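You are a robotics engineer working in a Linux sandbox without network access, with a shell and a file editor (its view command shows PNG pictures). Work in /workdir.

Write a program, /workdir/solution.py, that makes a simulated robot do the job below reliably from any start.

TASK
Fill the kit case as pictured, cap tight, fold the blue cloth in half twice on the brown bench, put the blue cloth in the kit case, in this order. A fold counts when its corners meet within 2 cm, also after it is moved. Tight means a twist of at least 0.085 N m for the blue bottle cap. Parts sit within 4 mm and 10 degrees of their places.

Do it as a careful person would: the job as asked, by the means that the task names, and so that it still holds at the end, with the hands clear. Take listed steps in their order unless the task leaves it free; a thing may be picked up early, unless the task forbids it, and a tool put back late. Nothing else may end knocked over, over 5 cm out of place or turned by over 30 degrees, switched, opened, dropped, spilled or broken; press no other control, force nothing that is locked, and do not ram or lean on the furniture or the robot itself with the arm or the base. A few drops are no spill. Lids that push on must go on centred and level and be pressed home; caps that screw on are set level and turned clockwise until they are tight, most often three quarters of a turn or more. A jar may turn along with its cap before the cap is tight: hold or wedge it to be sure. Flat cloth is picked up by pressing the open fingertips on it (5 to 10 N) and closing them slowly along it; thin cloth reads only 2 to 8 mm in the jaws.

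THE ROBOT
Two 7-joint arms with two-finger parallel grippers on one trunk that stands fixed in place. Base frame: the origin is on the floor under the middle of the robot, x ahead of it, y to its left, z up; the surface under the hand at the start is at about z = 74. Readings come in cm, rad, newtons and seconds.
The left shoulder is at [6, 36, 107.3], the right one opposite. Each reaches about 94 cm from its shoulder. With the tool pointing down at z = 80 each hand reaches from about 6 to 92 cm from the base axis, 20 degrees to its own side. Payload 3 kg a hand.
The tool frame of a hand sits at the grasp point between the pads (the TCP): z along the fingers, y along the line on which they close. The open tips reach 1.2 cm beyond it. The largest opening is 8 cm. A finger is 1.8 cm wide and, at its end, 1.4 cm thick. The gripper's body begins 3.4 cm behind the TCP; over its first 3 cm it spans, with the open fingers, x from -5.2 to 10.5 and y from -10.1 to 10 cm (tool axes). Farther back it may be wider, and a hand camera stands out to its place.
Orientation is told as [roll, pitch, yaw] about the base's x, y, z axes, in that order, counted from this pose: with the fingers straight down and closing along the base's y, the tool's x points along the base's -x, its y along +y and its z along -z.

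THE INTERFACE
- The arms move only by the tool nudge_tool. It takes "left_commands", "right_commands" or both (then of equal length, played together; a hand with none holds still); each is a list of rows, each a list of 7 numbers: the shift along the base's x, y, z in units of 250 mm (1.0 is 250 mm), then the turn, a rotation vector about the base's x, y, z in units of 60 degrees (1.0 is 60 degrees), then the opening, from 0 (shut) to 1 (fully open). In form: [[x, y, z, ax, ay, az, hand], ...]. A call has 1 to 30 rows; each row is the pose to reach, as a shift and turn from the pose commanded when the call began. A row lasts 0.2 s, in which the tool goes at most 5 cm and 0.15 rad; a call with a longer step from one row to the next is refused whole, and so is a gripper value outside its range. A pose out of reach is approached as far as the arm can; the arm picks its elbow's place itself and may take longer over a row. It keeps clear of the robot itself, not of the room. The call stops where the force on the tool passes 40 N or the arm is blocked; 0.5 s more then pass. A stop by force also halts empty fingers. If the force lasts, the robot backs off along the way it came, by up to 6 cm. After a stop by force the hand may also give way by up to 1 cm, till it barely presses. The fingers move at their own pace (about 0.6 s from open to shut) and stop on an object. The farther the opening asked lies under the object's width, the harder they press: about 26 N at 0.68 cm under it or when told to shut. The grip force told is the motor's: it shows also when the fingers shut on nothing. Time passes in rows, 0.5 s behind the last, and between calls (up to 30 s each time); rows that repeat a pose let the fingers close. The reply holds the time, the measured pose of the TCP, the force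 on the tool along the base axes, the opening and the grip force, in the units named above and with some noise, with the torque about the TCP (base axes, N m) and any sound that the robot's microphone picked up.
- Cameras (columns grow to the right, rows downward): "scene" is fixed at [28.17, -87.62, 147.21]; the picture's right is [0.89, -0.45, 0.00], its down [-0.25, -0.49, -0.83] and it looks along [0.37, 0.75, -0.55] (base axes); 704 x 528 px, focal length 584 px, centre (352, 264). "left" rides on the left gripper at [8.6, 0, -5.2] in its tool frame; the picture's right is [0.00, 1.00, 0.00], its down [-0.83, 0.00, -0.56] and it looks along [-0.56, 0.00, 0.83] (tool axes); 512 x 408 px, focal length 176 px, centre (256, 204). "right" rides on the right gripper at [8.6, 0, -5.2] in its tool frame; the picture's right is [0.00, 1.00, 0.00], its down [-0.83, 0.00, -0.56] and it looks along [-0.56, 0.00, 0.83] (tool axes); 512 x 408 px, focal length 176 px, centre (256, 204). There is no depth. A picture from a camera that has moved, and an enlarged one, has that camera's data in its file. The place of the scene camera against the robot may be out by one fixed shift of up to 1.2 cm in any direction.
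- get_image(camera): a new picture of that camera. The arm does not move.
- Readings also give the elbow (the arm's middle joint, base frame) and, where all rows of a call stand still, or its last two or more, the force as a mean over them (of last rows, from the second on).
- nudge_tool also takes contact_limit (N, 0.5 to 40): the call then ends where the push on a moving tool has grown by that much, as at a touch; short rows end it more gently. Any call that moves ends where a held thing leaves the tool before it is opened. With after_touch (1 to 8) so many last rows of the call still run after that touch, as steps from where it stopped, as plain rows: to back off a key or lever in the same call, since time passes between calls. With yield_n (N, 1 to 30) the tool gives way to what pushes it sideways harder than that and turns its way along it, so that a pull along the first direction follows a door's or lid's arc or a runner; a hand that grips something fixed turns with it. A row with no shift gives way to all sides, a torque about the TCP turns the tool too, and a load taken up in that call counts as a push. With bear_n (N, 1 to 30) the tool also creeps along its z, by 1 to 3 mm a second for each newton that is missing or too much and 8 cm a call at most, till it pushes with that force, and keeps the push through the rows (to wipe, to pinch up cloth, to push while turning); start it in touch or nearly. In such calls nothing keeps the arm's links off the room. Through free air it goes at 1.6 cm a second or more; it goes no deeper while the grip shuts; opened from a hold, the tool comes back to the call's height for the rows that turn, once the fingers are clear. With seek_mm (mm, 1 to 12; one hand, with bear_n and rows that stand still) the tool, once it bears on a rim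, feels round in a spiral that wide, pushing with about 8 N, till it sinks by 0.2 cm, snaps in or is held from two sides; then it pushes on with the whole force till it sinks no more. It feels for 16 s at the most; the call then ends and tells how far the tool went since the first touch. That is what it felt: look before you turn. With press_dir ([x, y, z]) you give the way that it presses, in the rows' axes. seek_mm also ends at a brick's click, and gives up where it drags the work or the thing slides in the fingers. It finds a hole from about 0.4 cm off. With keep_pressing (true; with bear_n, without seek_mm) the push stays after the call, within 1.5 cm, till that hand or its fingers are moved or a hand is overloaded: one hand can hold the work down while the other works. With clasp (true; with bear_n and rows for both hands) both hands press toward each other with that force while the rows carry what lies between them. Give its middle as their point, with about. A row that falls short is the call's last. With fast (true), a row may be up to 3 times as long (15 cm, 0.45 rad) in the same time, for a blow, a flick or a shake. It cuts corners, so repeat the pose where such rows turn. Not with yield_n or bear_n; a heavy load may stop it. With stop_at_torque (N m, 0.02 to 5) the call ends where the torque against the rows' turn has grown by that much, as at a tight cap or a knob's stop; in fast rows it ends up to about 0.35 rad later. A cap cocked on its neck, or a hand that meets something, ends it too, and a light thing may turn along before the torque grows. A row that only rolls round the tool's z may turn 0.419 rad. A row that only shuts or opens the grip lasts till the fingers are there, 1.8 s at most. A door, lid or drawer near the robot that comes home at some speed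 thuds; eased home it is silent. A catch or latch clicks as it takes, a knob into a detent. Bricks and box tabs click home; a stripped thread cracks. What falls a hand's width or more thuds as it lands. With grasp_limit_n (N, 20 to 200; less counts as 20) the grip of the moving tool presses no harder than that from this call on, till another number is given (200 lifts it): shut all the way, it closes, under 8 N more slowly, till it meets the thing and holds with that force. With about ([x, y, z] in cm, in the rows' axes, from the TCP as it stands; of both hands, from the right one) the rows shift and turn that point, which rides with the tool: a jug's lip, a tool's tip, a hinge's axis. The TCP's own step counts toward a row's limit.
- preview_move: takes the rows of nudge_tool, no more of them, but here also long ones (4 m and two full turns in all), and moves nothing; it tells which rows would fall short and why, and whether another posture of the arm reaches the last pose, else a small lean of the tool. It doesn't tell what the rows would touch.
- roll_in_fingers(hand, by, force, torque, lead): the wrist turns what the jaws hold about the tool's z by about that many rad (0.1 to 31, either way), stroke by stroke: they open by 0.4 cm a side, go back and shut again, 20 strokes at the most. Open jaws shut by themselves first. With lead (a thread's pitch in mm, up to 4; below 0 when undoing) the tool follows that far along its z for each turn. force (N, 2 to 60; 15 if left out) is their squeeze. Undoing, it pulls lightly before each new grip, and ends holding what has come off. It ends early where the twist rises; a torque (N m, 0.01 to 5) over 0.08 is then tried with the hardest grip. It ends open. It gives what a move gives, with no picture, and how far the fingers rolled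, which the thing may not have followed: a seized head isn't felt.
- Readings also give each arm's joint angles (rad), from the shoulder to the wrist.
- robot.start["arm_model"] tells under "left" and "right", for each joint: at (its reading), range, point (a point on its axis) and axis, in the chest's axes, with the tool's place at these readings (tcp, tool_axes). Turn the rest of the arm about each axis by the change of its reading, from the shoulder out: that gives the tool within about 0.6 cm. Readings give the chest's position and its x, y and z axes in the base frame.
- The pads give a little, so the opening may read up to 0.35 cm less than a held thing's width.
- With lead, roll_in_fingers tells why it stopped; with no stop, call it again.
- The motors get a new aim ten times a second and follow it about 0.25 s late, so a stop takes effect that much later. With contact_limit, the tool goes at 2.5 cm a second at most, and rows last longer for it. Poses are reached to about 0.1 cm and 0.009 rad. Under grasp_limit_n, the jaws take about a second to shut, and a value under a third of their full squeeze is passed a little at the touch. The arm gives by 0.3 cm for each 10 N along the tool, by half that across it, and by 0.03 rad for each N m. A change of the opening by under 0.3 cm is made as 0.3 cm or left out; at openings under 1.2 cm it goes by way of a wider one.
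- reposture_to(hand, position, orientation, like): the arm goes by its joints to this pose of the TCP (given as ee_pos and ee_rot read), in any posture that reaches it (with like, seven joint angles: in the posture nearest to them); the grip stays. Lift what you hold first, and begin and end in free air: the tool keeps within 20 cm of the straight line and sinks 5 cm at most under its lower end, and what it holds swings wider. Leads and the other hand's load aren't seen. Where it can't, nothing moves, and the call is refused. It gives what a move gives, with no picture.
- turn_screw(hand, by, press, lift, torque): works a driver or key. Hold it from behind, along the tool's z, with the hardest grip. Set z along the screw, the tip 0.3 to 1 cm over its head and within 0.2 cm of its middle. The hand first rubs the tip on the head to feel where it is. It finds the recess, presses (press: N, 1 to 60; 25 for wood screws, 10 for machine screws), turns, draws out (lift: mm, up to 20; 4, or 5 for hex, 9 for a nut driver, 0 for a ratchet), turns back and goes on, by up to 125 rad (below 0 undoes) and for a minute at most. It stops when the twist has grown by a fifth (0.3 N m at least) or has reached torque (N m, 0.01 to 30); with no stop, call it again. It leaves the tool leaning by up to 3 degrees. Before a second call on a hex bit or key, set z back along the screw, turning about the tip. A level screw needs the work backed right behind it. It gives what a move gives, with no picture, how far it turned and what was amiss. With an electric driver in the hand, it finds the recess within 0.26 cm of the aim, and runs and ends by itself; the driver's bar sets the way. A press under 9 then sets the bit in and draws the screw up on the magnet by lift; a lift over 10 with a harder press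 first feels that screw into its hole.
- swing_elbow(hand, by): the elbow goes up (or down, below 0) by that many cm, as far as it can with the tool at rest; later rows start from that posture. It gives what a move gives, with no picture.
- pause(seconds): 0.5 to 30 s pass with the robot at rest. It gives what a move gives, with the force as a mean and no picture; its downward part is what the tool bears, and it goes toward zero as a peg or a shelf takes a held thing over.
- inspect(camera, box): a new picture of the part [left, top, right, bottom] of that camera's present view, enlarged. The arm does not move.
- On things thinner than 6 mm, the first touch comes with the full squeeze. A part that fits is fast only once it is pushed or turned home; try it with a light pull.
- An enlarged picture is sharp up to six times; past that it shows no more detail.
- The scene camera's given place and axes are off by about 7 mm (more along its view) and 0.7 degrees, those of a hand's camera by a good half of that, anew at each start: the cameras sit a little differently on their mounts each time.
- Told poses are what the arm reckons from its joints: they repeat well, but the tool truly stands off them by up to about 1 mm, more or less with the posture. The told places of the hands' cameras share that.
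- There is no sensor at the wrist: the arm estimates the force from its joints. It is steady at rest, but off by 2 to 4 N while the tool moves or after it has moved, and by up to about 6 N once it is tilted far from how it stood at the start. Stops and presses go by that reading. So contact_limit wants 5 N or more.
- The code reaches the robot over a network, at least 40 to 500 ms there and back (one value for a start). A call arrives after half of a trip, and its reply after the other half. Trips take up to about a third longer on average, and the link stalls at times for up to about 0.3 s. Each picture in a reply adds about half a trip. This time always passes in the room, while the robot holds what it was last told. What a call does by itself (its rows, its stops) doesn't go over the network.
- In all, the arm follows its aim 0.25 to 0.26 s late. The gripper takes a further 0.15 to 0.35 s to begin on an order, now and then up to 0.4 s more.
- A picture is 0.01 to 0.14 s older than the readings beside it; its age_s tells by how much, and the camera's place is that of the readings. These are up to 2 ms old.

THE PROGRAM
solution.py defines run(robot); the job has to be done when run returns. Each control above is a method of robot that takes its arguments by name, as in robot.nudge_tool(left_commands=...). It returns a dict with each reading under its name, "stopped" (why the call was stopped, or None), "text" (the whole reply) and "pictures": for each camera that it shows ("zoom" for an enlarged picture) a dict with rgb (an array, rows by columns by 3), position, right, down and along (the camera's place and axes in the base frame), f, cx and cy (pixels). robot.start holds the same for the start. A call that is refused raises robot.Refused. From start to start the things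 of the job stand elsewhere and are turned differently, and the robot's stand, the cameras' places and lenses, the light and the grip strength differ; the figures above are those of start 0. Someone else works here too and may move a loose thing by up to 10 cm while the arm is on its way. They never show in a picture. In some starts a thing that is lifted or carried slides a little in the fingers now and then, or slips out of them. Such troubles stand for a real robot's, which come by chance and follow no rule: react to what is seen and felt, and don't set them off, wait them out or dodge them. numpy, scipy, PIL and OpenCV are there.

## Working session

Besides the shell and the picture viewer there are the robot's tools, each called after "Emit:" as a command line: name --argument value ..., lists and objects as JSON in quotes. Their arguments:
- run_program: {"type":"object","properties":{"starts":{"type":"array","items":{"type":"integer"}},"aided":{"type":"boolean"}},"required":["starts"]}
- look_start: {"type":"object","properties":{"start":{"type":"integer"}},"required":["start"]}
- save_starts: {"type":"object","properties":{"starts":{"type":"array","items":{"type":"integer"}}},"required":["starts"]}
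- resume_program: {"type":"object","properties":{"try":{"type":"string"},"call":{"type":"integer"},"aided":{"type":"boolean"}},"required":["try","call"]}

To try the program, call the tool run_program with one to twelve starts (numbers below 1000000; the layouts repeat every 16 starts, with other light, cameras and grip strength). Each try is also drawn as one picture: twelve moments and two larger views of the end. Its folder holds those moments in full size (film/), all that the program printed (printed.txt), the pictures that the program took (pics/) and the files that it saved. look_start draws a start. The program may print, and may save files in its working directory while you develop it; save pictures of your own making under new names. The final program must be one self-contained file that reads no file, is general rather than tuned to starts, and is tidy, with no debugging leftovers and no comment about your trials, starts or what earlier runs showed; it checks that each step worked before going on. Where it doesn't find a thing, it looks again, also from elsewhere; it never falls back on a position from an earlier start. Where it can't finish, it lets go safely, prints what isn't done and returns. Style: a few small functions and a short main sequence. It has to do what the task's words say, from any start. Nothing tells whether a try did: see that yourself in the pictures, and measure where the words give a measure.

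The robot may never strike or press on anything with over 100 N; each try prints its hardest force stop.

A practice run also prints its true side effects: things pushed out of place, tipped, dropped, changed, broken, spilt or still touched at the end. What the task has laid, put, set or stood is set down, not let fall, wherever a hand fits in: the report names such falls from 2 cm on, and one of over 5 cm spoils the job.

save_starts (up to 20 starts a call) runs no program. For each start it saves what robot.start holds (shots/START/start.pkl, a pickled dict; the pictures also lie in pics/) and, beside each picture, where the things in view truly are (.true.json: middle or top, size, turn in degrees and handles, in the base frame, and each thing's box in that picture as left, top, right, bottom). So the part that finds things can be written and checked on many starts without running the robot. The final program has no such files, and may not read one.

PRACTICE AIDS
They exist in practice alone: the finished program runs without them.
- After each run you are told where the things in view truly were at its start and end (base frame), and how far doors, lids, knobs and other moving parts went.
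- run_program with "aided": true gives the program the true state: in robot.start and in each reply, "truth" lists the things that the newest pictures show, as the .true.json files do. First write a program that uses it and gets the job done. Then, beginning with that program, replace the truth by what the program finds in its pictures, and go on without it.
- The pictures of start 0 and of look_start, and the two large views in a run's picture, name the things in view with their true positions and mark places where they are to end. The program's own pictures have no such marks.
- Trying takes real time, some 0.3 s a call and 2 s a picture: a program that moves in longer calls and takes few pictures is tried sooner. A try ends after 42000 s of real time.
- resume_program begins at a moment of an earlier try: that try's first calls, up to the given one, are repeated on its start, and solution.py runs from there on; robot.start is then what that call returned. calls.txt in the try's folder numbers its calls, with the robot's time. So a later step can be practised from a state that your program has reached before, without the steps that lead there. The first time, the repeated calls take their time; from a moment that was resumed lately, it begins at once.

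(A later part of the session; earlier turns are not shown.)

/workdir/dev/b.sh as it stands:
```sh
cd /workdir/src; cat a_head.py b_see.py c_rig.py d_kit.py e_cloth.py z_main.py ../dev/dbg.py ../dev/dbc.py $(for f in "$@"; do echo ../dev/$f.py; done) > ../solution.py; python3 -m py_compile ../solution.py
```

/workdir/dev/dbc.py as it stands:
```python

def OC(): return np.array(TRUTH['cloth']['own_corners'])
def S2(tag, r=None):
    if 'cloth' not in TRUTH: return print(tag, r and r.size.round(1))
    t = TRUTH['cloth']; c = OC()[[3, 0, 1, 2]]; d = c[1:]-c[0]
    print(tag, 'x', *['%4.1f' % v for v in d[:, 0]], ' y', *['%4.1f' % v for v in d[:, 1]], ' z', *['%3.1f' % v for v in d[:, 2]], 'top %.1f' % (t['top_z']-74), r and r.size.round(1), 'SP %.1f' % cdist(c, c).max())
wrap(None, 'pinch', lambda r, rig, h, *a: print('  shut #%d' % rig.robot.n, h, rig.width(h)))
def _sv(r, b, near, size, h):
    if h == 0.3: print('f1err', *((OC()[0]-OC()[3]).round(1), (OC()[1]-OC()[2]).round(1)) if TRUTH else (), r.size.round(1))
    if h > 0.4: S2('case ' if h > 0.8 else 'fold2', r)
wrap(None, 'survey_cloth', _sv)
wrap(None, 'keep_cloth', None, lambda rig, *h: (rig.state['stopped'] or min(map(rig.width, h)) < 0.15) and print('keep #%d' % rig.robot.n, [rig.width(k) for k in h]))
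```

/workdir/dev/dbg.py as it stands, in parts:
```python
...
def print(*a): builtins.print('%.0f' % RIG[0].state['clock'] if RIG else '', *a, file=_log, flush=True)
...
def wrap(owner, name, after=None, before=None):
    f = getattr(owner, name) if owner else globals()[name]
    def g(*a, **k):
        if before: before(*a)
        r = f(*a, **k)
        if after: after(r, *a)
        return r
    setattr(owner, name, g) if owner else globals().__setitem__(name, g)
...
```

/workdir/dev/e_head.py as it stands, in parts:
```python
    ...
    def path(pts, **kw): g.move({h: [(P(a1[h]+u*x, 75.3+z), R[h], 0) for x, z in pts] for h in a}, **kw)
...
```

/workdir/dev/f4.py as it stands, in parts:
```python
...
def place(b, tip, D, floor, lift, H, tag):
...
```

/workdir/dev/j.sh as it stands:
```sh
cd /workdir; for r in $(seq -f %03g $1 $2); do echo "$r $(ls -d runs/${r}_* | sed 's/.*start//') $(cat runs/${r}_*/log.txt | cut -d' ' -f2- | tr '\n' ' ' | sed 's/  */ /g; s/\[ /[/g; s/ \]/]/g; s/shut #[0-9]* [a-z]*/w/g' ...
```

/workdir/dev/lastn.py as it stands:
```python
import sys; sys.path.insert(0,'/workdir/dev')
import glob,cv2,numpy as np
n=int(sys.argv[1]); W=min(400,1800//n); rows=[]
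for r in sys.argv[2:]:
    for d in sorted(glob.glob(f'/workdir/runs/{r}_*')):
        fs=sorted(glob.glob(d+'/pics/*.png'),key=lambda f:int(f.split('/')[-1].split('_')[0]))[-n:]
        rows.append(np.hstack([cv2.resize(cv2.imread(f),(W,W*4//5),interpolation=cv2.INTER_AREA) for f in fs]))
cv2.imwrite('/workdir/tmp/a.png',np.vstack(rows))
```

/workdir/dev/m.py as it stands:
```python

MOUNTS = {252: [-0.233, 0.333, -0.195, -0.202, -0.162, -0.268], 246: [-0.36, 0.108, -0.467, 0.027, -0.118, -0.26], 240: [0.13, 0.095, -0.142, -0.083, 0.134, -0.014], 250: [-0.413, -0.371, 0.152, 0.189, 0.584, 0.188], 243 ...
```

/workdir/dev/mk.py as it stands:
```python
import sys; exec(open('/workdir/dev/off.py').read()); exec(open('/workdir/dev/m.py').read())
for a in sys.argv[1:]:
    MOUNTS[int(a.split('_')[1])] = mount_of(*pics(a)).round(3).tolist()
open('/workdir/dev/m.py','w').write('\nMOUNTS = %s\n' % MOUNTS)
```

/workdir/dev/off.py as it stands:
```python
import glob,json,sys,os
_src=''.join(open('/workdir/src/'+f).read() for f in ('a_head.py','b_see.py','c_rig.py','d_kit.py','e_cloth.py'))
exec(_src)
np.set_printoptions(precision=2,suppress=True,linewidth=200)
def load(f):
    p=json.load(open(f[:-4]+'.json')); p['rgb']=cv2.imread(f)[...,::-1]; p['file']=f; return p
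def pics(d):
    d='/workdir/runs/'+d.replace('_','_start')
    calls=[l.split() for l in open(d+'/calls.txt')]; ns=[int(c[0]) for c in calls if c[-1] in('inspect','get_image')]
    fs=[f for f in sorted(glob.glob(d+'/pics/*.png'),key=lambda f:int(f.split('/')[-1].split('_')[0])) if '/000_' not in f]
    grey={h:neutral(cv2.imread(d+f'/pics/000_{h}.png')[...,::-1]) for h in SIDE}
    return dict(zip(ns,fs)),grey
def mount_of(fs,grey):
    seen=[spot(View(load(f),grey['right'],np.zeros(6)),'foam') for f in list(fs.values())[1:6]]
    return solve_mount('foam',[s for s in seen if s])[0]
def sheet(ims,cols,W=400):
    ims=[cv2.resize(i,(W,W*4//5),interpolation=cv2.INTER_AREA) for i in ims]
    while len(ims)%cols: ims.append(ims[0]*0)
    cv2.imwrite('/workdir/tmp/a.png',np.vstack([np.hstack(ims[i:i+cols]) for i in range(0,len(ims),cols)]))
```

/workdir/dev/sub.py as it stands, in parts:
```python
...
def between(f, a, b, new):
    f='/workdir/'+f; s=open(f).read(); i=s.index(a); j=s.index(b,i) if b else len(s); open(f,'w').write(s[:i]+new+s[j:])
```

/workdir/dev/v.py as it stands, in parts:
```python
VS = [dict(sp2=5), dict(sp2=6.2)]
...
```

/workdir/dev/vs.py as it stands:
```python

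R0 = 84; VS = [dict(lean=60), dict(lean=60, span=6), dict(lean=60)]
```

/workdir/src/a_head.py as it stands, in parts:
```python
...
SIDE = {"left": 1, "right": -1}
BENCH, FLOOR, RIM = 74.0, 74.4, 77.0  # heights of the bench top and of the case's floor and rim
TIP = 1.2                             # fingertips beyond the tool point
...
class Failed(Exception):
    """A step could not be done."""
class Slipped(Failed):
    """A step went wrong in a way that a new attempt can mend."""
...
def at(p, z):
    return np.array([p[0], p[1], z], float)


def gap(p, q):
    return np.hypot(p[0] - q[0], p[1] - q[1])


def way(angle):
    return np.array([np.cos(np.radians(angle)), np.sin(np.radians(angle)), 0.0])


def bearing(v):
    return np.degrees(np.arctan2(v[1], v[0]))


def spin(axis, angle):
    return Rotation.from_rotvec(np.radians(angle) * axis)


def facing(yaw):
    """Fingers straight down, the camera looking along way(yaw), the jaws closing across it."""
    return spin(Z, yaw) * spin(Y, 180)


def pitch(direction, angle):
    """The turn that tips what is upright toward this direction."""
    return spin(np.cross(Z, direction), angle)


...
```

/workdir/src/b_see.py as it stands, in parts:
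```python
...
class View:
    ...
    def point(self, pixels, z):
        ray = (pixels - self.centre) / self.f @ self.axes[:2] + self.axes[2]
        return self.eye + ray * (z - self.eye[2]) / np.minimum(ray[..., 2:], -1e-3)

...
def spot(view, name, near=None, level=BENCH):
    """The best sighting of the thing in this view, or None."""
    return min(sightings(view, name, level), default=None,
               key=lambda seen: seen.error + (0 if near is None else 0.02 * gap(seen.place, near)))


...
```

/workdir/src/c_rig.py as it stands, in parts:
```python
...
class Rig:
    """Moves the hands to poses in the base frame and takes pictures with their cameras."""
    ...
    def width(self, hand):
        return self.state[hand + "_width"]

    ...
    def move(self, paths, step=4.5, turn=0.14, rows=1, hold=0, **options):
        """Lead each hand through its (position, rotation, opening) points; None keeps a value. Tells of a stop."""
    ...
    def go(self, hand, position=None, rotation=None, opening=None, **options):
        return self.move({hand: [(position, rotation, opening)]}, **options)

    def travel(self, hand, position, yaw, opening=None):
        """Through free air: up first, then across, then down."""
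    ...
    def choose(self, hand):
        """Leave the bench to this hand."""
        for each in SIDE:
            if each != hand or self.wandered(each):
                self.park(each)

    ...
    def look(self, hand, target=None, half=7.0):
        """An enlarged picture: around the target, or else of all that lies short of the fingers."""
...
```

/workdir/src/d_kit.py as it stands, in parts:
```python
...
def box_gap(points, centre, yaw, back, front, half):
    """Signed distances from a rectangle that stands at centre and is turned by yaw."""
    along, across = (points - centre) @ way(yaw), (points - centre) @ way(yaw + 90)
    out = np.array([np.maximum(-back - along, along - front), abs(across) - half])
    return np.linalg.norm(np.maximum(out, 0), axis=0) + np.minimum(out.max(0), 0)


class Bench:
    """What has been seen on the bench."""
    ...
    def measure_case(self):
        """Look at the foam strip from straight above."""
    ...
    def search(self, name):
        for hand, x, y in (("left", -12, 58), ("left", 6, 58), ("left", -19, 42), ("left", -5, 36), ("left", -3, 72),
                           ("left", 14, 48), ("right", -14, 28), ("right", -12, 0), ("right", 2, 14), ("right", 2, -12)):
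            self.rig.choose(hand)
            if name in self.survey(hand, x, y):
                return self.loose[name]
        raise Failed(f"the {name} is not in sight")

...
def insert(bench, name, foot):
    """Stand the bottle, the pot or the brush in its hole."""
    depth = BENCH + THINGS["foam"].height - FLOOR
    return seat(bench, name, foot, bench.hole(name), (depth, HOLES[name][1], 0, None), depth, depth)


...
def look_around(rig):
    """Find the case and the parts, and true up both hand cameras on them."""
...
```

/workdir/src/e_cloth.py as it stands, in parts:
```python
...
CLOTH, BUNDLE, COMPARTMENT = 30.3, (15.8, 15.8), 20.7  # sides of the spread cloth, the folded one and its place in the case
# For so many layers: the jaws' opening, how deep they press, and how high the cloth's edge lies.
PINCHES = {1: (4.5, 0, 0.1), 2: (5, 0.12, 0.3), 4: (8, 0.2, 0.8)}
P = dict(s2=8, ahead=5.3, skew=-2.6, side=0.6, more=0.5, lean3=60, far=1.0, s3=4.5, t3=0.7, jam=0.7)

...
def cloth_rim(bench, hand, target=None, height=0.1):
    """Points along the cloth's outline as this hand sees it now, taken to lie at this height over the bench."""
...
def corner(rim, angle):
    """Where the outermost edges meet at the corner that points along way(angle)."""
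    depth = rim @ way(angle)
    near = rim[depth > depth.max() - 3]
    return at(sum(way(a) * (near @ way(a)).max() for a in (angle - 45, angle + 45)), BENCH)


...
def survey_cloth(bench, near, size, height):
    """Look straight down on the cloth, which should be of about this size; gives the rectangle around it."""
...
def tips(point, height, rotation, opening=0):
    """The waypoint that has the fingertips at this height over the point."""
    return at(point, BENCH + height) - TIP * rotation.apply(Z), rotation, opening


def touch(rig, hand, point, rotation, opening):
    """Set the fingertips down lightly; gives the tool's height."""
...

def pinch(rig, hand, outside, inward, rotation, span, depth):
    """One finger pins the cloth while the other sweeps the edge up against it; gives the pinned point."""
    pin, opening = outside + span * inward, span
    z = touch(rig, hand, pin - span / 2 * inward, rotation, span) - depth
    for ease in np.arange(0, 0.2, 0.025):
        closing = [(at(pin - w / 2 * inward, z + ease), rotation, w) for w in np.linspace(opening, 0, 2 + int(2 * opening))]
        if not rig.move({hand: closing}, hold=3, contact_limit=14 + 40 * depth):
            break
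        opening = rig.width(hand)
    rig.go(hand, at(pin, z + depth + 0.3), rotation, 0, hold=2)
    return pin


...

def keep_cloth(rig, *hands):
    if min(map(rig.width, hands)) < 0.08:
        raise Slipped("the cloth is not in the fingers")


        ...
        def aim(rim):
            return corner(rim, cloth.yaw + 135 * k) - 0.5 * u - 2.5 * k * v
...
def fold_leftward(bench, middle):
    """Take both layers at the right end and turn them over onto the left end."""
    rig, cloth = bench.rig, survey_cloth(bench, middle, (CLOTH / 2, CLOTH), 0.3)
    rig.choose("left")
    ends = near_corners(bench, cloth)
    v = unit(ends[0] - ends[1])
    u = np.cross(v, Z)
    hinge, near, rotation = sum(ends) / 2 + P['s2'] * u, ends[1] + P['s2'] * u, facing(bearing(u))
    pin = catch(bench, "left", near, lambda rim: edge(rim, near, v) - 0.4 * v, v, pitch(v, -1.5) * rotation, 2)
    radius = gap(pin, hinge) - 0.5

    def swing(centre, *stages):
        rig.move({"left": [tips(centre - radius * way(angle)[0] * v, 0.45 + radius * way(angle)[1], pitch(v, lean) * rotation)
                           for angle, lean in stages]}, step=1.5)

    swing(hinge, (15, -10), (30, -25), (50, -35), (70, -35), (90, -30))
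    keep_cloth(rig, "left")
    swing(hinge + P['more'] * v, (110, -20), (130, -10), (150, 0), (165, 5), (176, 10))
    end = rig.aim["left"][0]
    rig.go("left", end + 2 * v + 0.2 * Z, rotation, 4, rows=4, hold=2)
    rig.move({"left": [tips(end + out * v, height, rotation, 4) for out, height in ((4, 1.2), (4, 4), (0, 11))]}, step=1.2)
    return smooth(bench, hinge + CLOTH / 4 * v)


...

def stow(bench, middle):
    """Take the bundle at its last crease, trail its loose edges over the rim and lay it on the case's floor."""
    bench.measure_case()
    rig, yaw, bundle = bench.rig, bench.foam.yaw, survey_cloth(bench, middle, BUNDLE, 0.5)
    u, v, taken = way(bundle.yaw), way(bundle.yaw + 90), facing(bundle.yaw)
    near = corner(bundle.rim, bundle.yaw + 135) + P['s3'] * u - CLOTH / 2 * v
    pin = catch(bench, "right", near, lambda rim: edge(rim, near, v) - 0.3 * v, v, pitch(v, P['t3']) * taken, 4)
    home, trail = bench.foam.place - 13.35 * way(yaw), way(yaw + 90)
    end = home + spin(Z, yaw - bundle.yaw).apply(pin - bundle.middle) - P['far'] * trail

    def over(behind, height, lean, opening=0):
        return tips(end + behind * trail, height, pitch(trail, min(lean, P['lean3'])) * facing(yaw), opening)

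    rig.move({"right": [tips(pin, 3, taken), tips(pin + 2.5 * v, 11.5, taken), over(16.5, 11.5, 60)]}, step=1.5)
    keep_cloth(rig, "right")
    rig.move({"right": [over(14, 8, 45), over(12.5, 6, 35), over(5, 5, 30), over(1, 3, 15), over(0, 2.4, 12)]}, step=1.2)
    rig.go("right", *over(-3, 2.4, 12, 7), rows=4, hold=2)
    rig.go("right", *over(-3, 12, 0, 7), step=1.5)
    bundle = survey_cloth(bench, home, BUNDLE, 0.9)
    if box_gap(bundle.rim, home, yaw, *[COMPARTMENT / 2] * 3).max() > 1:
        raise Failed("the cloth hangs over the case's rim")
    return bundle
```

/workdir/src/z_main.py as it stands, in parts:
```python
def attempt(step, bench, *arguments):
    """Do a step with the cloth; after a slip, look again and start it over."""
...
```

```bash
cd /workdir; python3 dev/mk.py 092_0 092_4; cat > dev/h10.py <<'E'

def peek(rig, tag, half=12):
    rig.look('right', rig.pose('right')[0] - 2 * Z, half)
    c = OC()[[3, 0, 1, 2]]; print(tag, *(c[1:] - c[0]).T, 'SP %.1f' % cdist(c, c).max())
def pinch2(rig, hand, outside, inward, rotation, span, depth, most, keep):
    pin = outside + span * inward
    z = touch(rig, hand, pin - span / 2 * inward, rotation, span) - depth
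    h = z + depth - TIP - BENCH - keep
    def pose(w, drop):
        turn = pitch(inward, -min(np.degrees(drop / (w + 1)), most, most * w))
        return at(pin, z - TIP) + turn.apply(TIP * Z - w / 2 * inward), turn * rotation, w
    r = rig.move({hand: [pose(span, h)] + [pose(w, h) for w in np.linspace(span, 0, 2 + int(2 * span))]}, hold=3, contact_limit=25)
    print('h %.2f' % h, rig.state[hand + '_contact_force'], r[:30])
    rig.go(hand, at(pin, z + depth + 0.3), rotation, 0, hold=2); print('w', rig.width(hand))
    return pin
def run(robot):
    V = dict(s=2.8, span=5, depth=0.1, most=6, e=0.4, keep=0, way=0); V.update(VS[(RUN - R0) % len(VS)]); print(VS[(RUN - R0) % len(VS)])
    rig = Rig(robot); bench = Bench(rig); bench.foam = spot(rig.look('right'), 'foam')
    yaw, bundle = bench.foam.yaw, survey_cloth(bench, bench.foam.place + (-14, 38, 0), BUNDLE, 0.5)
    inward = way(bundle.yaw + V['way']); d = way(bundle.yaw - 45); along = (2 * (d @ inward) * d - inward) * (V['way'] != -45); taken = facing(bundle.yaw + V['way'] + 90)
    tip = corner(bundle.rim, bundle.yaw + 135)
    rig.travel('right', at(tip + 3 * d, 86), bundle.yaw + V['way'] + 90, V['span'])
    tip = corner(cloth_rim(bench, 'right', tip + 2 * d, 0.4), bundle.yaw + 135)
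    pin = pinch2(rig, 'right', tip + V['s'] * along - V['e'] * inward, inward, taken, V['span'], V['depth'], V['most'], V['keep']); peek(rig, 'pinched', 7)
    home, rotation = bench.foam.place - 13.35 * way(yaw), spin(Z, yaw - bundle.yaw) * taken
    end = home + spin(Z, yaw - bundle.yaw).apply(pin - bundle.middle) + 1.5 * d; L = 21.4 - (pin - tip) @ d
    rig.move({"right": [tips(pin, 3, taken), tips(pin + 6 * d, L, taken), tips(pin + 8 * d, L + 4.5, taken), tips(end + L * d, L + 4.5, rotation)]}, step=1.5, hold=3); peek(rig, 'hang')
    rig.robot.inspect(camera='scene', box=[150, 130, 550, 430])
    rig.move({"right": [tips(end + L * d, L + 0.4, rotation), tips(end + (L - 5) * d, L - 1.5, rotation), tips(end + 4 * d, 8, rotation), tips(end + d, 3.5, rotation), tips(end, 1.5, pitch(inward, -15) * rotation)]}, step=1.2); peek(rig, 'laid')
    rig.go("right", *tips(end - 1.5 * inward, 1.5, pitch(inward, -15) * rotation, 3), rows=4, hold=2)
    rig.move({"right": [tips(end - 3 * inward, 2.5, rotation, 3), tips(end - 3 * inward, 5, rotation, 3), tips(home, 12, rotation, 7)]}, step=1.2); peek(rig, 'free')
E
echo "
R0 = 93; VS = [dict(way=-90), dict(way=-45, span=6.5)]" > dev/vs.py; sh dev/b.sh m h0 vs h10; for s in 0 4; do grep inspect runs/092_start$s/calls.txt | tail -7 | cut -d' ' -f1 | tr '\n' ' '; echo; done
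```

```text
77 84 87 90 92 98 105 
80 87 90 92 94 100 106 
```

Emit:
resume_program --try "092_start0" --call 87 --aided true

```text
start 0: the program ran to its end; ended at 240 s after 23 calls; force stops 0; side effects: none; picture: runs/093_start0/film.png
truly, at the start (base frame, cm): silver dip bottle middle [71.6, 45.4, 77.6], turned 162.0 degrees; red polish pot middle [42.6, 40.7, 76.1], turned 57.0 degrees; round brush middle [70.7, 36.8, 79.2], turned 89.0 degrees; blue bottle cap middle [42.3, 31.1, 74.8], turned 29.0 degrees; white pot lid middle [52.6, 33.1, 74.5], turned 79.0 degrees; blue cloth middle [51.8, 6.5, 74.0], its own corners [[35.5, 21.6, 74.1], [36.8, -8.7, 74.1], [67.1, -8.0, 74.1], [65.9, 22.2, 74.1]], 100% lying open; brown bench top [64.0, 8.0, 74.0], turned -90.0 degrees; kit case top [46.0, -22.0, 74.4], turned -90.0 degrees; brush block middle [70.7, 36.8, 75.2], turned -91.0 degrees; kit case middle [49.0, -22.0, 75.5], turned -90.0 degrees
truly, at the end (base frame, cm): silver dip bottle middle [71.6, 45.4, 77.6], turned 162.0 degrees; red polish pot middle [42.6, 40.7, 76.1], turned 57.0 degrees; round brush middle [70.7, 36.8, 79.2], turned 89.0 degrees; blue bottle cap middle [42.3, 31.1, 74.8], turned 29.0 degrees; white pot lid middle [52.6, 33.1, 74.5], turned 79.0 degrees; blue cloth middle [48.6, -24.4, 75.5], its own corners [[40.6, -18.6, 74.9], [40.6, -17.7, 74.5], [40.1, -17.8, 74.7], [50.2, -20.7, 74.5]], 27% lying open; brown bench top [64.0, 8.0, 74.0], turned -90.0 degrees; kit case top [46.0, -22.0, 74.4], turned -90.0 degrees; kit case middle [49.0, -22.0, 75.5], turned -90.0 degrees; care kit leaflet middle [84.4, -3.9, 87.3], turned -85.0 degrees; brush block middle [70.7, 36.8, 75.2], turned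 -91.0 degrees
```

Emit:
resume_program --try "092_start0" --call 87 --aided true

```text
start 0: the program ran to its end; ended at 242 s after 23 calls; force stops 0; side effects: none; picture: runs/094_start0/film.png
truly, at the start (base frame, cm): silver dip bottle middle [71.6, 45.4, 77.6], turned 162.0 degrees; red polish pot middle [42.6, 40.7, 76.1], turned 57.0 degrees; round brush middle [70.7, 36.8, 79.2], turned 89.0 degrees; blue bottle cap middle [42.3, 31.1, 74.8], turned 29.0 degrees; white pot lid middle [52.6, 33.1, 74.5], turned 79.0 degrees; blue cloth middle [51.8, 6.5, 74.0], its own corners [[35.5, 21.6, 74.1], [36.8, -8.7, 74.1], [67.1, -8.0, 74.1], [65.9, 22.2, 74.1]], 100% lying open; brown bench top [64.0, 8.0, 74.0], turned -90.0 degrees; kit case top [46.0, -22.0, 74.4], turned -90.0 degrees; brush block middle [70.7, 36.8, 75.2], turned -91.0 degrees; kit case middle [49.0, -22.0, 75.5], turned -90.0 degrees
truly, at the end (base frame, cm): silver dip bottle middle [71.6, 45.4, 77.6], turned 162.0 degrees; red polish pot middle [42.6, 40.7, 76.1], turned 57.0 degrees; round brush middle [70.7, 36.8, 79.2], turned 89.0 degrees; blue bottle cap middle [42.3, 31.1, 74.8], turned 29.0 degrees; white pot lid middle [52.6, 33.1, 74.5], turned 79.0 degrees; blue cloth middle [47.6, -23.7, 74.9], its own corners [[42.2, -17.7, 74.7], [41.9, -17.1, 75.0], [41.3, -16.9, 74.8], [42.4, -18.4, 74.9]], 27% lying open; brown bench top [64.0, 8.0, 74.0], turned -90.0 degrees; kit case top [46.0, -22.0, 74.4], turned -90.0 degrees; kit case middle [49.0, -22.0, 75.5], turned -90.0 degrees; care kit leaflet middle [84.4, -3.9, 87.3], turned -85.0 degrees; brush block middle [70.7, 36.8, 75.2], turned -91.0 degrees
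```

```bash
cd /workdir; sh dev/j.sh 93 94; python3 dev/lastn.py 5 093 094
```

```text
093 0 {'way': -90} fold2 x 0.0 -0.2 0.0 y 0.4 0.8 0.4 z 0.0 0.5 0.6 top 3.1 [16.6 15.7] SP 1.0 h 0.37 [0.5, 1.6, 6.3] w 0.36 pinched [0.8 0.6 0.7] [-1.7 -1.6 -1.5] [1.1 0.8 1.3] SP 2.2 hang [2.8 2.6 2.7] [-8.2 -8.1 -8.] [20.7 20.4 20.9] SP 22.5 laid [-9. -9.1 -9.] [1.3 1.3 1.5] [1.5 1.1 1.6] SP 9.3 free [-9.6 -9.6 -10.1] [2.1 3. 2.9] [0.4 0. 0.2] SP 10.5 
094 0 {'way': -45, 'span': 6.5} fold2 x 0.0 -0.2 0.0 y 0.4 0.8 0.4 z 0.0 0.5 0.6 top 3.1 [16.4 15.9] SP 1.0 h 0.30 [-0.7, 2.2, 4.9] w 0.43 pinched [0.3 0.4 -0.6] [0.3 0.5 1.1] [0. 0.7 2.5] SP 2.8 hang [0.3 0.4 -0.4] [0.2 0.4 0.4] [0. 0.7 3.] SP 3.1 laid [0.3 0.2 -1.] [0.2 0.5 1.4] [0. 0.6 2.2] SP 2.8 free [-0.2 -0.5 -1.1] [0.7 1.3 1.5] [-0.2 0.1 -0.1] SP 1.9 
```

View /workdir/tmp/a.png

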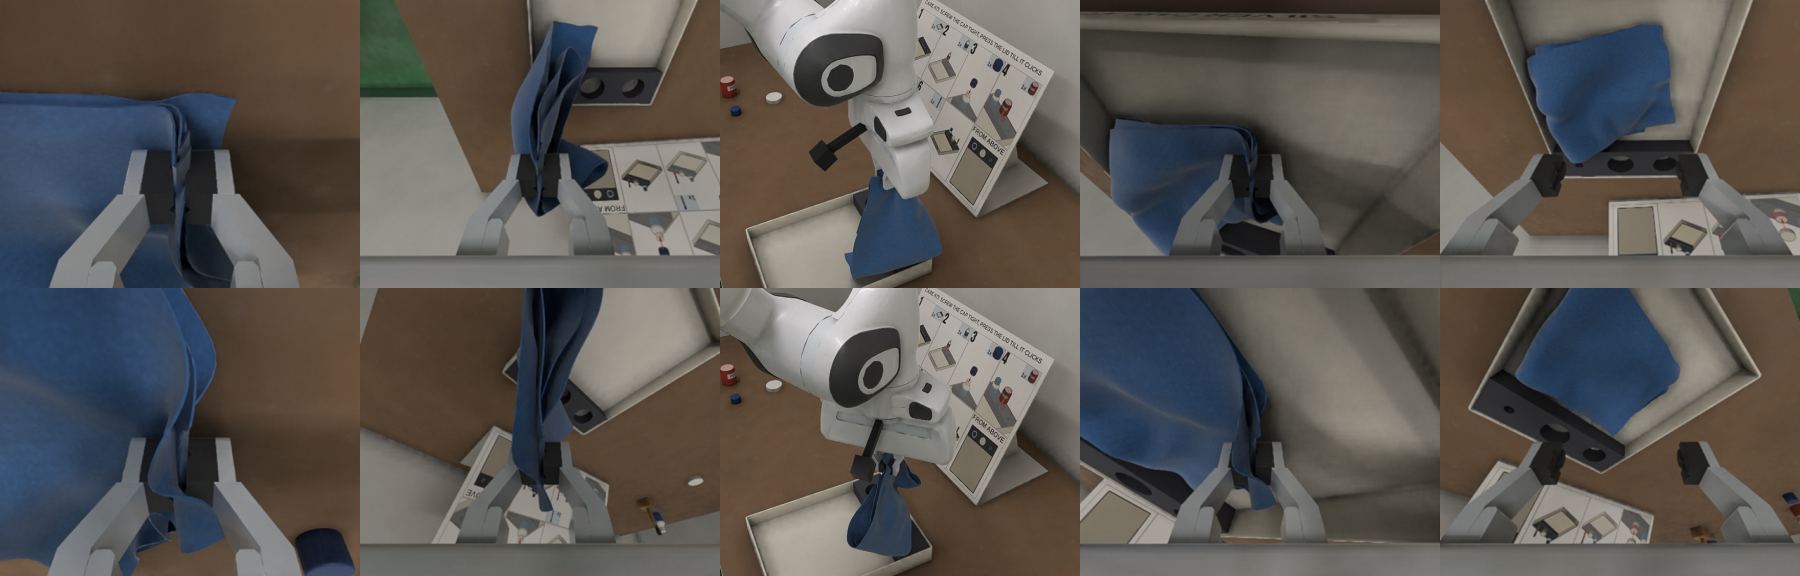

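```bash
cd /workdir; python3 dev/mk.py 092_7 092_12; cat > dev/h11.py <<'E'

def peek(rig, tag, half=12):
    rig.look('right', rig.pose('right')[0] - 2 * Z, half)
    c = OC()[[3, 0, 1, 2]]; print(tag, c[0] - rig.pose('right')[0], *(c[1:] - c[0]).T, 'SP %.1f' % cdist(c, c).max())
def run(robot):
    V = dict(s=2.8, a=3.3, depth=0.15, tilt=30); V.update(VS[(RUN - R0) % len(VS)]); print(VS[(RUN - R0) % len(VS)])
    rig = Rig(robot); bench = Bench(rig); bench.foam = spot(rig.look('right'), 'foam')
    yaw, bundle = bench.foam.yaw, survey_cloth(bench, bench.foam.place + (-14, 38, 0), BUNDLE, 0.5)
    u, v = way(bundle.yaw), way(bundle.yaw + 90); front = round(bench.foam.place[0] - 30.35)
    tip = corner(bundle.rim, bundle.yaw + 135); taken = facing(90)
    rig.travel('right', at(tip + 2 * u, 86), 90, 7)
    tip = corner(cloth_rim(bench, 'right', tip + 2 * u - 2 * v, 0.4), bundle.yaw + 135)
    pin = tip + V['a'] * u - V['s'] * v
    z = touch(rig, 'right', pin - 3.5 * X, taken, 7) - V['depth'] - TIP
    def pose(p, z, tilt, w):
        turn = pitch(X, -tilt)
        return at(p, z) + turn.apply(TIP * Z - w / 2 * X), turn * taken, w
    brink = at((front + 0.5, pin[1]), BENCH)
    print(rig.go('right', *pose(brink, z, 0, 7), step=0.5, contact_limit=20)[:40], rig.state['right_contact_force']); peek(rig, 'slid')
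    print(rig.move({'right': [pose(brink, z + 0.05, t, 7) for t in np.linspace(0, V['tilt'], 7)] + [pose(brink, z + 0.05, V['tilt'], w) for w in np.linspace(7, 0, 15)]}, hold=3)[:40], rig.state['right_contact_force'], 'w', rig.width('right')); peek(rig, 'pinched', 7)
    home, d = bench.foam.place - 13.35 * way(yaw), way(yaw - 45)
    end = home + (V['a'] - 7.6) * way(yaw) + (7.6 - V['s']) * way(yaw + 90); L = 17.2
    rig.move({"right": [pose(brink + X, BENCH + 3, 15, 0), pose(brink + 8 * d, BENCH + L, 0, 0), pose(brink + 10 * d, BENCH + L + 4.5, 0, 0), pose(end + (L - 3) * d, BENCH + L + 4.5, 0, 0)]}, step=1.5, hold=3); peek(rig, 'hang')
    rig.robot.inspect(camera='scene', box=[100, 130, 500, 430])
    rig.move({"right": [pose(end + k * d, FLOOR + h, t, 0) for k, h, t in ((L - 2, L, 0), (L - 7, L - 2, 0), (3, 7.5, 10), (1, 3.5, 20), (0, 1.5, 20))]}, step=1.2); peek(rig, 'laid')
    rig.go("right", *pose(end, FLOOR + 1.5, 10, 3), rows=4, hold=2)
    rig.move({"right": [pose(end, FLOOR + 5, 0, 3), pose(home, FLOOR + 14, 0, 7)]}, step=1.2); peek(rig, 'free')
E
echo "
R0 = 95; VS = [dict()]" > dev/vs.py; sh dev/b.sh m h0 vs h11; for s in 7 12; do grep inspect runs/092_start$s/calls.txt | tail -7 | cut -d' ' -f1 | tr '\n' ' '; echo; done
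```

```text
93 101 106 109 111 117 126 
93 100 103 105 107 113 119 
```

Emit:
resume_program --try "092_start0" --call 87 --aided true

```text
start 0: the program ran to its end; ended at 244 s after 24 calls; force stops 0; side effects: none; picture: runs/095_start0/film.png
truly, at the start (base frame, cm): silver dip bottle middle [71.6, 45.4, 77.6], turned 162.0 degrees; red polish pot middle [42.6, 40.7, 76.1], turned 57.0 degrees; round brush middle [70.7, 36.8, 79.2], turned 89.0 degrees; blue bottle cap middle [42.3, 31.1, 74.8], turned 29.0 degrees; white pot lid middle [52.6, 33.1, 74.5], turned 79.0 degrees; blue cloth middle [51.8, 6.5, 74.0], its own corners [[35.5, 21.6, 74.1], [36.8, -8.7, 74.1], [67.1, -8.0, 74.1], [65.9, 22.2, 74.1]], 100% lying open; brown bench top [64.0, 8.0, 74.0], turned -90.0 degrees; kit case top [46.0, -22.0, 74.4], turned -90.0 degrees; brush block middle [70.7, 36.8, 75.2], turned -91.0 degrees; kit case middle [49.0, -22.0, 75.5], turned -90.0 degrees
truly, at the end (base frame, cm): silver dip bottle middle [71.6, 45.4, 77.6], turned 162.0 degrees; red polish pot middle [42.6, 40.7, 76.1], turned 57.0 degrees; round brush middle [70.7, 36.8, 79.2], turned 89.0 degrees; blue bottle cap middle [42.3, 31.1, 74.8], turned 29.0 degrees; white pot lid middle [52.6, 33.1, 74.5], turned 79.0 degrees; blue cloth middle [47.9, -23.6, 75.4], its own corners [[39.0, -20.1, 74.5], [41.1, -14.7, 74.7], [41.0, -15.2, 74.8], [39.4, -21.8, 74.5]], 26% lying open; brown bench top [64.0, 8.0, 74.0], turned -90.0 degrees; kit case top [46.0, -22.0, 74.4], turned -90.0 degrees; kit case middle [49.0, -22.0, 75.5], turned -90.0 degrees; brush block middle [70.7, 36.8, 75.2], turned -91.0 degrees
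```

```bash
cd /workdir; sh dev/j.sh 95 95; python3 dev/lastn.py 6 095
```

```text
095 0 {} fold2 x 0.0 -0.2 0.0 y 0.4 0.8 0.4 z 0.0 0.5 0.6 top 3.1 [16.5 15.8] SP 1.0 [1.3, 0.5, 3.8] slid [0.79 1.34 -2.01] [-0.1 -0.3 0.] [0.5 0.9 0.5] [0.9 1.6 2.] SP 2.1 #14 right hand out of reach, approached as far as the arm can: row 6 (row 6: the arm would meet the robot's body; short by 0.4 cm and 0.105 rad) out of reach [-2.1, 2.2, 3.3] w 7.01 pinched [0.99 1.3 -0.89] [-0.1 -0.3 0.] [0.5 0.8 0.5] [1. 1.7 2.] SP 2.1 hang [-12.33 5.48 -22.29] [-0.4 12.3 12.4] [1.5 -3.5 -3.9] [0. 21.7 21.6] SP 25.7 laid [-1.93 -4.7 -2.34] [-0.5 2.2 2.2] [1.7 6.7 6.3] [0. 1.7 1.7] SP 7.3 free [-3.17 0.14 -15.03] [-0.4 1.7 1.6] [1.7 7.1 6.6] [0. 0.2 0.3] SP 7.3 
```

View /workdir/tmp/a.png

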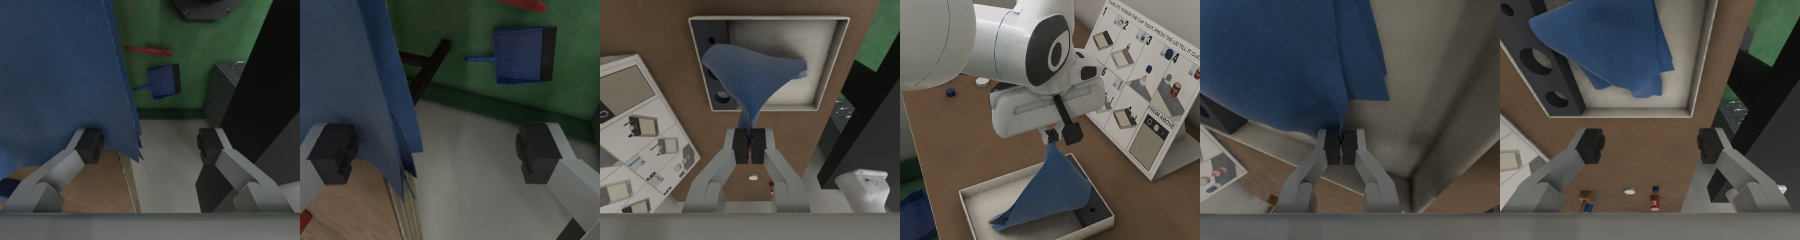

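```bash
cd /workdir; cat > dev/h12.py <<'E'

def run(robot):
    rig = Rig(robot); first = True
    for hand, ys in (('right', (-12, -6, 0, 6, 12)), ('left', (0, 6, 12))):
        rig.choose(hand); k = SIDE[hand]
        for d in (0, -40 * k, -65 * k):
            yaw = d - 90 * k
            rig.travel(hand, at((40, 10 * k), 90), yaw); p0, r0, _ = rig.aim[hand]; out = []
            for x in (19.5, 24.5, 29.5):
                for y in ys:
                    def pose(t, w=6):
                        turn = pitch(way(d), -t)
                        return at((x, y), 74.4) + turn.apply(TIP * Z - w / 2 * way(d)), turn * facing(yaw)
                    rows = [np.r_[(p - p0) / 25, (r * r0.inv()).as_rotvec() * 3 / np.pi, 1].tolist() for p, r in map(pose, range(0, 50, 5))]
                    t = robot.preview_move(**{hand + '_commands': rows})['text']
                    if first: print(t[:500]); first = False
                    m = re.search(r'rows? (\d+)', t) if 'short' in t else None
                    out.append(str(5 * (int(m.group(1)) - 2)) + ('b' if 'body' in t else '') if m else '45')
                out.append('|')
            print(hand, d, *out)
E
sh dev/b.sh m h0 h12
```

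```text
(no output)
```

Emit:
resume_program --try "092_start0" --call 87

```text
start 0: the program ran to its end; ended at 233 s after 82 calls; force stops 0; side effects: none; picture: runs/096_start0/film.png
truly, at the start (base frame, cm): silver dip bottle middle [71.6, 45.4, 77.6], turned 162.0 degrees; red polish pot middle [42.6, 40.7, 76.1], turned 57.0 degrees; round brush middle [70.7, 36.8, 79.2], turned 89.0 degrees; blue bottle cap middle [42.3, 31.1, 74.8], turned 29.0 degrees; white pot lid middle [52.6, 33.1, 74.5], turned 79.0 degrees; blue cloth middle [51.8, 6.5, 74.0], its own corners [[35.5, 21.6, 74.1], [36.8, -8.7, 74.1], [67.1, -8.0, 74.1], [65.9, 22.2, 74.1]], 100% lying open; brown bench top [64.0, 8.0, 74.0], turned -90.0 degrees; kit case top [46.0, -22.0, 74.4], turned -90.0 degrees; brush block middle [70.7, 36.8, 75.2], turned -91.0 degrees; kit case middle [49.0, -22.0, 75.5], turned -90.0 degrees
truly, at the end (base frame, cm): silver dip bottle middle [71.6, 45.4, 77.6], turned 162.0 degrees; red polish pot middle [42.6, 40.7, 76.1], turned 57.0 degrees; round brush middle [70.7, 36.8, 79.2], turned 89.0 degrees; blue bottle cap middle [42.3, 31.1, 74.8], turned 29.0 degrees; white pot lid middle [52.6, 33.1, 74.5], turned 79.0 degrees; blue cloth middle [44.6, 16.4, 74.5], its own corners [[37.7, 23.6, 74.1], [37.5, 24.0, 74.6], [37.7, 23.6, 74.7], [37.7, 23.2, 74.1]], 27% lying open; brown bench top [64.0, 8.0, 74.0], turned -90.0 degrees; kit case top [46.0, -22.0, 74.4], turned -90.0 degrees; kit case middle [49.0, -22.0, 75.5], turned -90.0 degrees; brush block middle [70.7, 36.8, 75.2], turned -91.0 degrees
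```

```bash
cd /workdir; cat runs/096*/log.txt
```

```text
200 right hand would fall short: row 2, 3, 4, 5, 6, 7, 8, 9, 10 (row 2: the arm would meet the robot's body; short by 0.4 cm and 0.087 rad; no clear posture reaches the last pose from here)
200 right 0 0b 0b 0b 0b 0b | 0b 0b 0b 0b 0b | 20b 20b 20b 20b 20b |
206 right 40 0b 0b 0b 0b 0b | 20b 20b 20b 20b 20b | 35 40b 40b 40b 40b |
211 right 65 0b 0b 0b 0b 0b | 35 35 40 40b 40b | 40 40b 45 45 45 |
223 left 0 0b 0b 0b | 0b 0b 0b | 20b 20b 20b |
227 left -40 0b 0b 0b | 20b 20b 20b | 40b 40b 35 |
231 left -65 0b 0b 0b | 40 35 35 | 45 40b 40b |
```

```bash
cd /workdir; cp src/e_cloth.py dev/e_cloth_v3.py; cat > tmp/ed.py <<'E'
import sys; sys.path.insert(0,'/workdir/dev'); from sub import *
f='src/e_cloth.py'
between(f,'def pinch(','def keep_cloth','''def pinning(pin, inward, rotation, lean, opening):
    """The waypoint that has the tip of the inward finger at the pin, with the other finger lowered by the lean."""
    turn = pitch(inward, -lean)
    return pin + turn.apply(TIP * Z - opening / 2 * inward), turn * rotation, opening


def pinch(rig, hand, outside, inward, rotation, span, depth, drop):
    """One finger pins the cloth while the other, lower by drop, sweeps the edge up against it; gives the pinned point."""
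    def lean(opening):
        return min(np.degrees(drop / (opening + 1)), 6, 6 * opening)

    pin, opening = outside + span * inward, span
    z = touch(rig, hand, pin - span / 2 * inward, pitch(inward, -lean(span)) * rotation, span) - TIP + 0.44 * drop
    for ease in np.arange(0, 0.2, 0.025):
        closing = [pinning(at(pin, z - depth + ease), inward, rotation, lean(w), w) for w in np.linspace(opening, 0, 2 + int(2 * opening))]
        if not rig.move({hand: closing}, hold=3, contact_limit=14 + 40 * depth):
            break
        opening = rig.width(hand)
    rig.go(hand, at(pin, z + TIP + 0.3), rotation, 0, hold=2)
    return pin


def catch(bench, hand, near, aim, inward, rotation, layers):
    """Look closely at the cloth and pinch it where aim(rim) says: deeper after a miss, wider if a kink jams the jaws."""
    rig, (span, depth, drop, height) = bench.rig, PINCHES[layers]
    for deeper in (0, 0.04, 0.08, 0.12):
        rig.travel(hand, at(near + 2 * inward, 86), bearing(rotation.apply(-X)), span)
        outside = aim(cloth_rim(bench, hand, near, height))
        if gap(outside, near) > 3.5:
            raise Slipped("the cloth is not where it was")
        pin = pinch(rig, hand, outside, inward, rotation, span, depth + deeper, drop)
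        if rig.width(hand) > P['jam'] and span < 7:
            rig.go(hand, *tips(pin - span / 2 * inward, 1, rotation, span), rows=3, hold=2)
            pin = pinch(rig, hand, outside, inward, rotation, span + 1, depth + deeper, drop)
        if rig.width(hand) > 0.16:
            return pin
        rig.go(hand, *tips(pin - span / 2 * inward, 1, rotation, span), rows=3, hold=2)
    raise Slipped("the fingers do not catch the cloth")


''')
between(f,'def stow(',None,'''def stow(bench, middle):
    """Take the bundle by its four loose corners and lay it on the case's floor, folded corner first."""
    bench.measure_case()
    rig, yaw, bundle = bench.rig, bench.foam.yaw, survey_cloth(bench, middle, BUNDLE, 0.5)
    inward, taken, span = way(bundle.yaw - 45), facing(bundle.yaw + 45), PINCHES[4][0]

    def aim(rim):
        tip = corner(rim, bundle.yaw + 135)
        return tip + (((rim - tip) @ inward).min() - 0.4) * inward

    pin = catch(bench, "right", aim(bundle.rim), aim, inward, taken, 4)
    home, trail, length = bench.foam.place - 13.35 * way(yaw), way(yaw - 45), 22.3 - span
    end = home + (span - 12) * trail

    def over(behind, height, lean=0, opening=0):
        return pinning(at(end + behind * trail, FLOOR + height), trail, facing(yaw + 45), lean, opening)

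    rig.move({"right": [tips(pin + inward, 4, taken)]}, step=1.5); rig.look("right", pin - 3 * inward, 9)
    rig.move({"right": [tips(pin + 8 * inward, length, taken), tips(pin + 10 * inward, length + 5, taken),
                        over(length - 2, length + 4.5)]}, step=1.5, hold=3)
    keep_cloth(rig, "right")
    rig.move({"right": [over(length - 1, length), over(length - 6, length - 2), over(3.5, 7.5, 10), over(1, 4, 20), over(0, P['H'], 20)]}, step=1.2)
    rig.go("right", *over(0, P['H'], 10, P['O']), rows=3, hold=2)
    rig.look("right", end - 3 * trail, 9); S2('open')
    rig.move({"right": [over(-3, P['H'] + 0.5, 0, 3), over(-4, 5, 0, 3), over(0, 12, 0, 7)]}, step=1.2)
    bundle = survey_cloth(bench, home, BUNDLE, 0.9)
    if box_gap(bundle.rim, home, yaw, *[COMPARTMENT / 2] * 3).max() > 1:
        raise Failed("the cloth hangs over the case's rim")
    return bundle
''')
sub(f,"PINCHES = {1: (4.5, 0, 0.1), 2: (5, 0.12, 0.3), 4: (8, 0.2, 0.8)}","PINCHES = {1: (4.5, 0, 0, 0.1), 2: (5, 0.12, 0.18, 0.3), 4: (8, 0.12, 0.34, 0.4)}")
sub(f,"v, pitch(v, -1.5) * rotation, 2)","v, rotation, 2)")
sub(f,"more=0.5, lean3=60, far=1.0, s3=4.5, t3=0.7, jam=0.7","more=0.5, jam=1.0, H=2, O=5")
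E
python3 tmp/ed.py; cat > dev/v.py <<'E'

VS = [dict(a=5, b=6.5), dict(a=4.2, b=8)]
def run(robot):
    rig = Rig(robot); bench = look_around(rig)
    v = VS[VAR % len(VS)]; P.update(v); v and print('variant', v)
    PINCHES[2] = (P.get('a', 5), *PINCHES[2][1:]); PINCHES[4] = (P.get('b', 5), *PINCHES[4][1:])
    try: attempt(stow, bench, attempt(fold_leftward, bench, attempt(fold_toward_robot, bench)))
    except Failed as e: print('FAILED', e)
def _pk(r, b, h, near, aim, inward, rot, layers):
    if layers > 1: b.rig.look(h, r, 7)
    if layers == 4: S2('pinched')
wrap(None, 'catch', _pk)
E
sh dev/b.sh v
```

```text
(no output)
```

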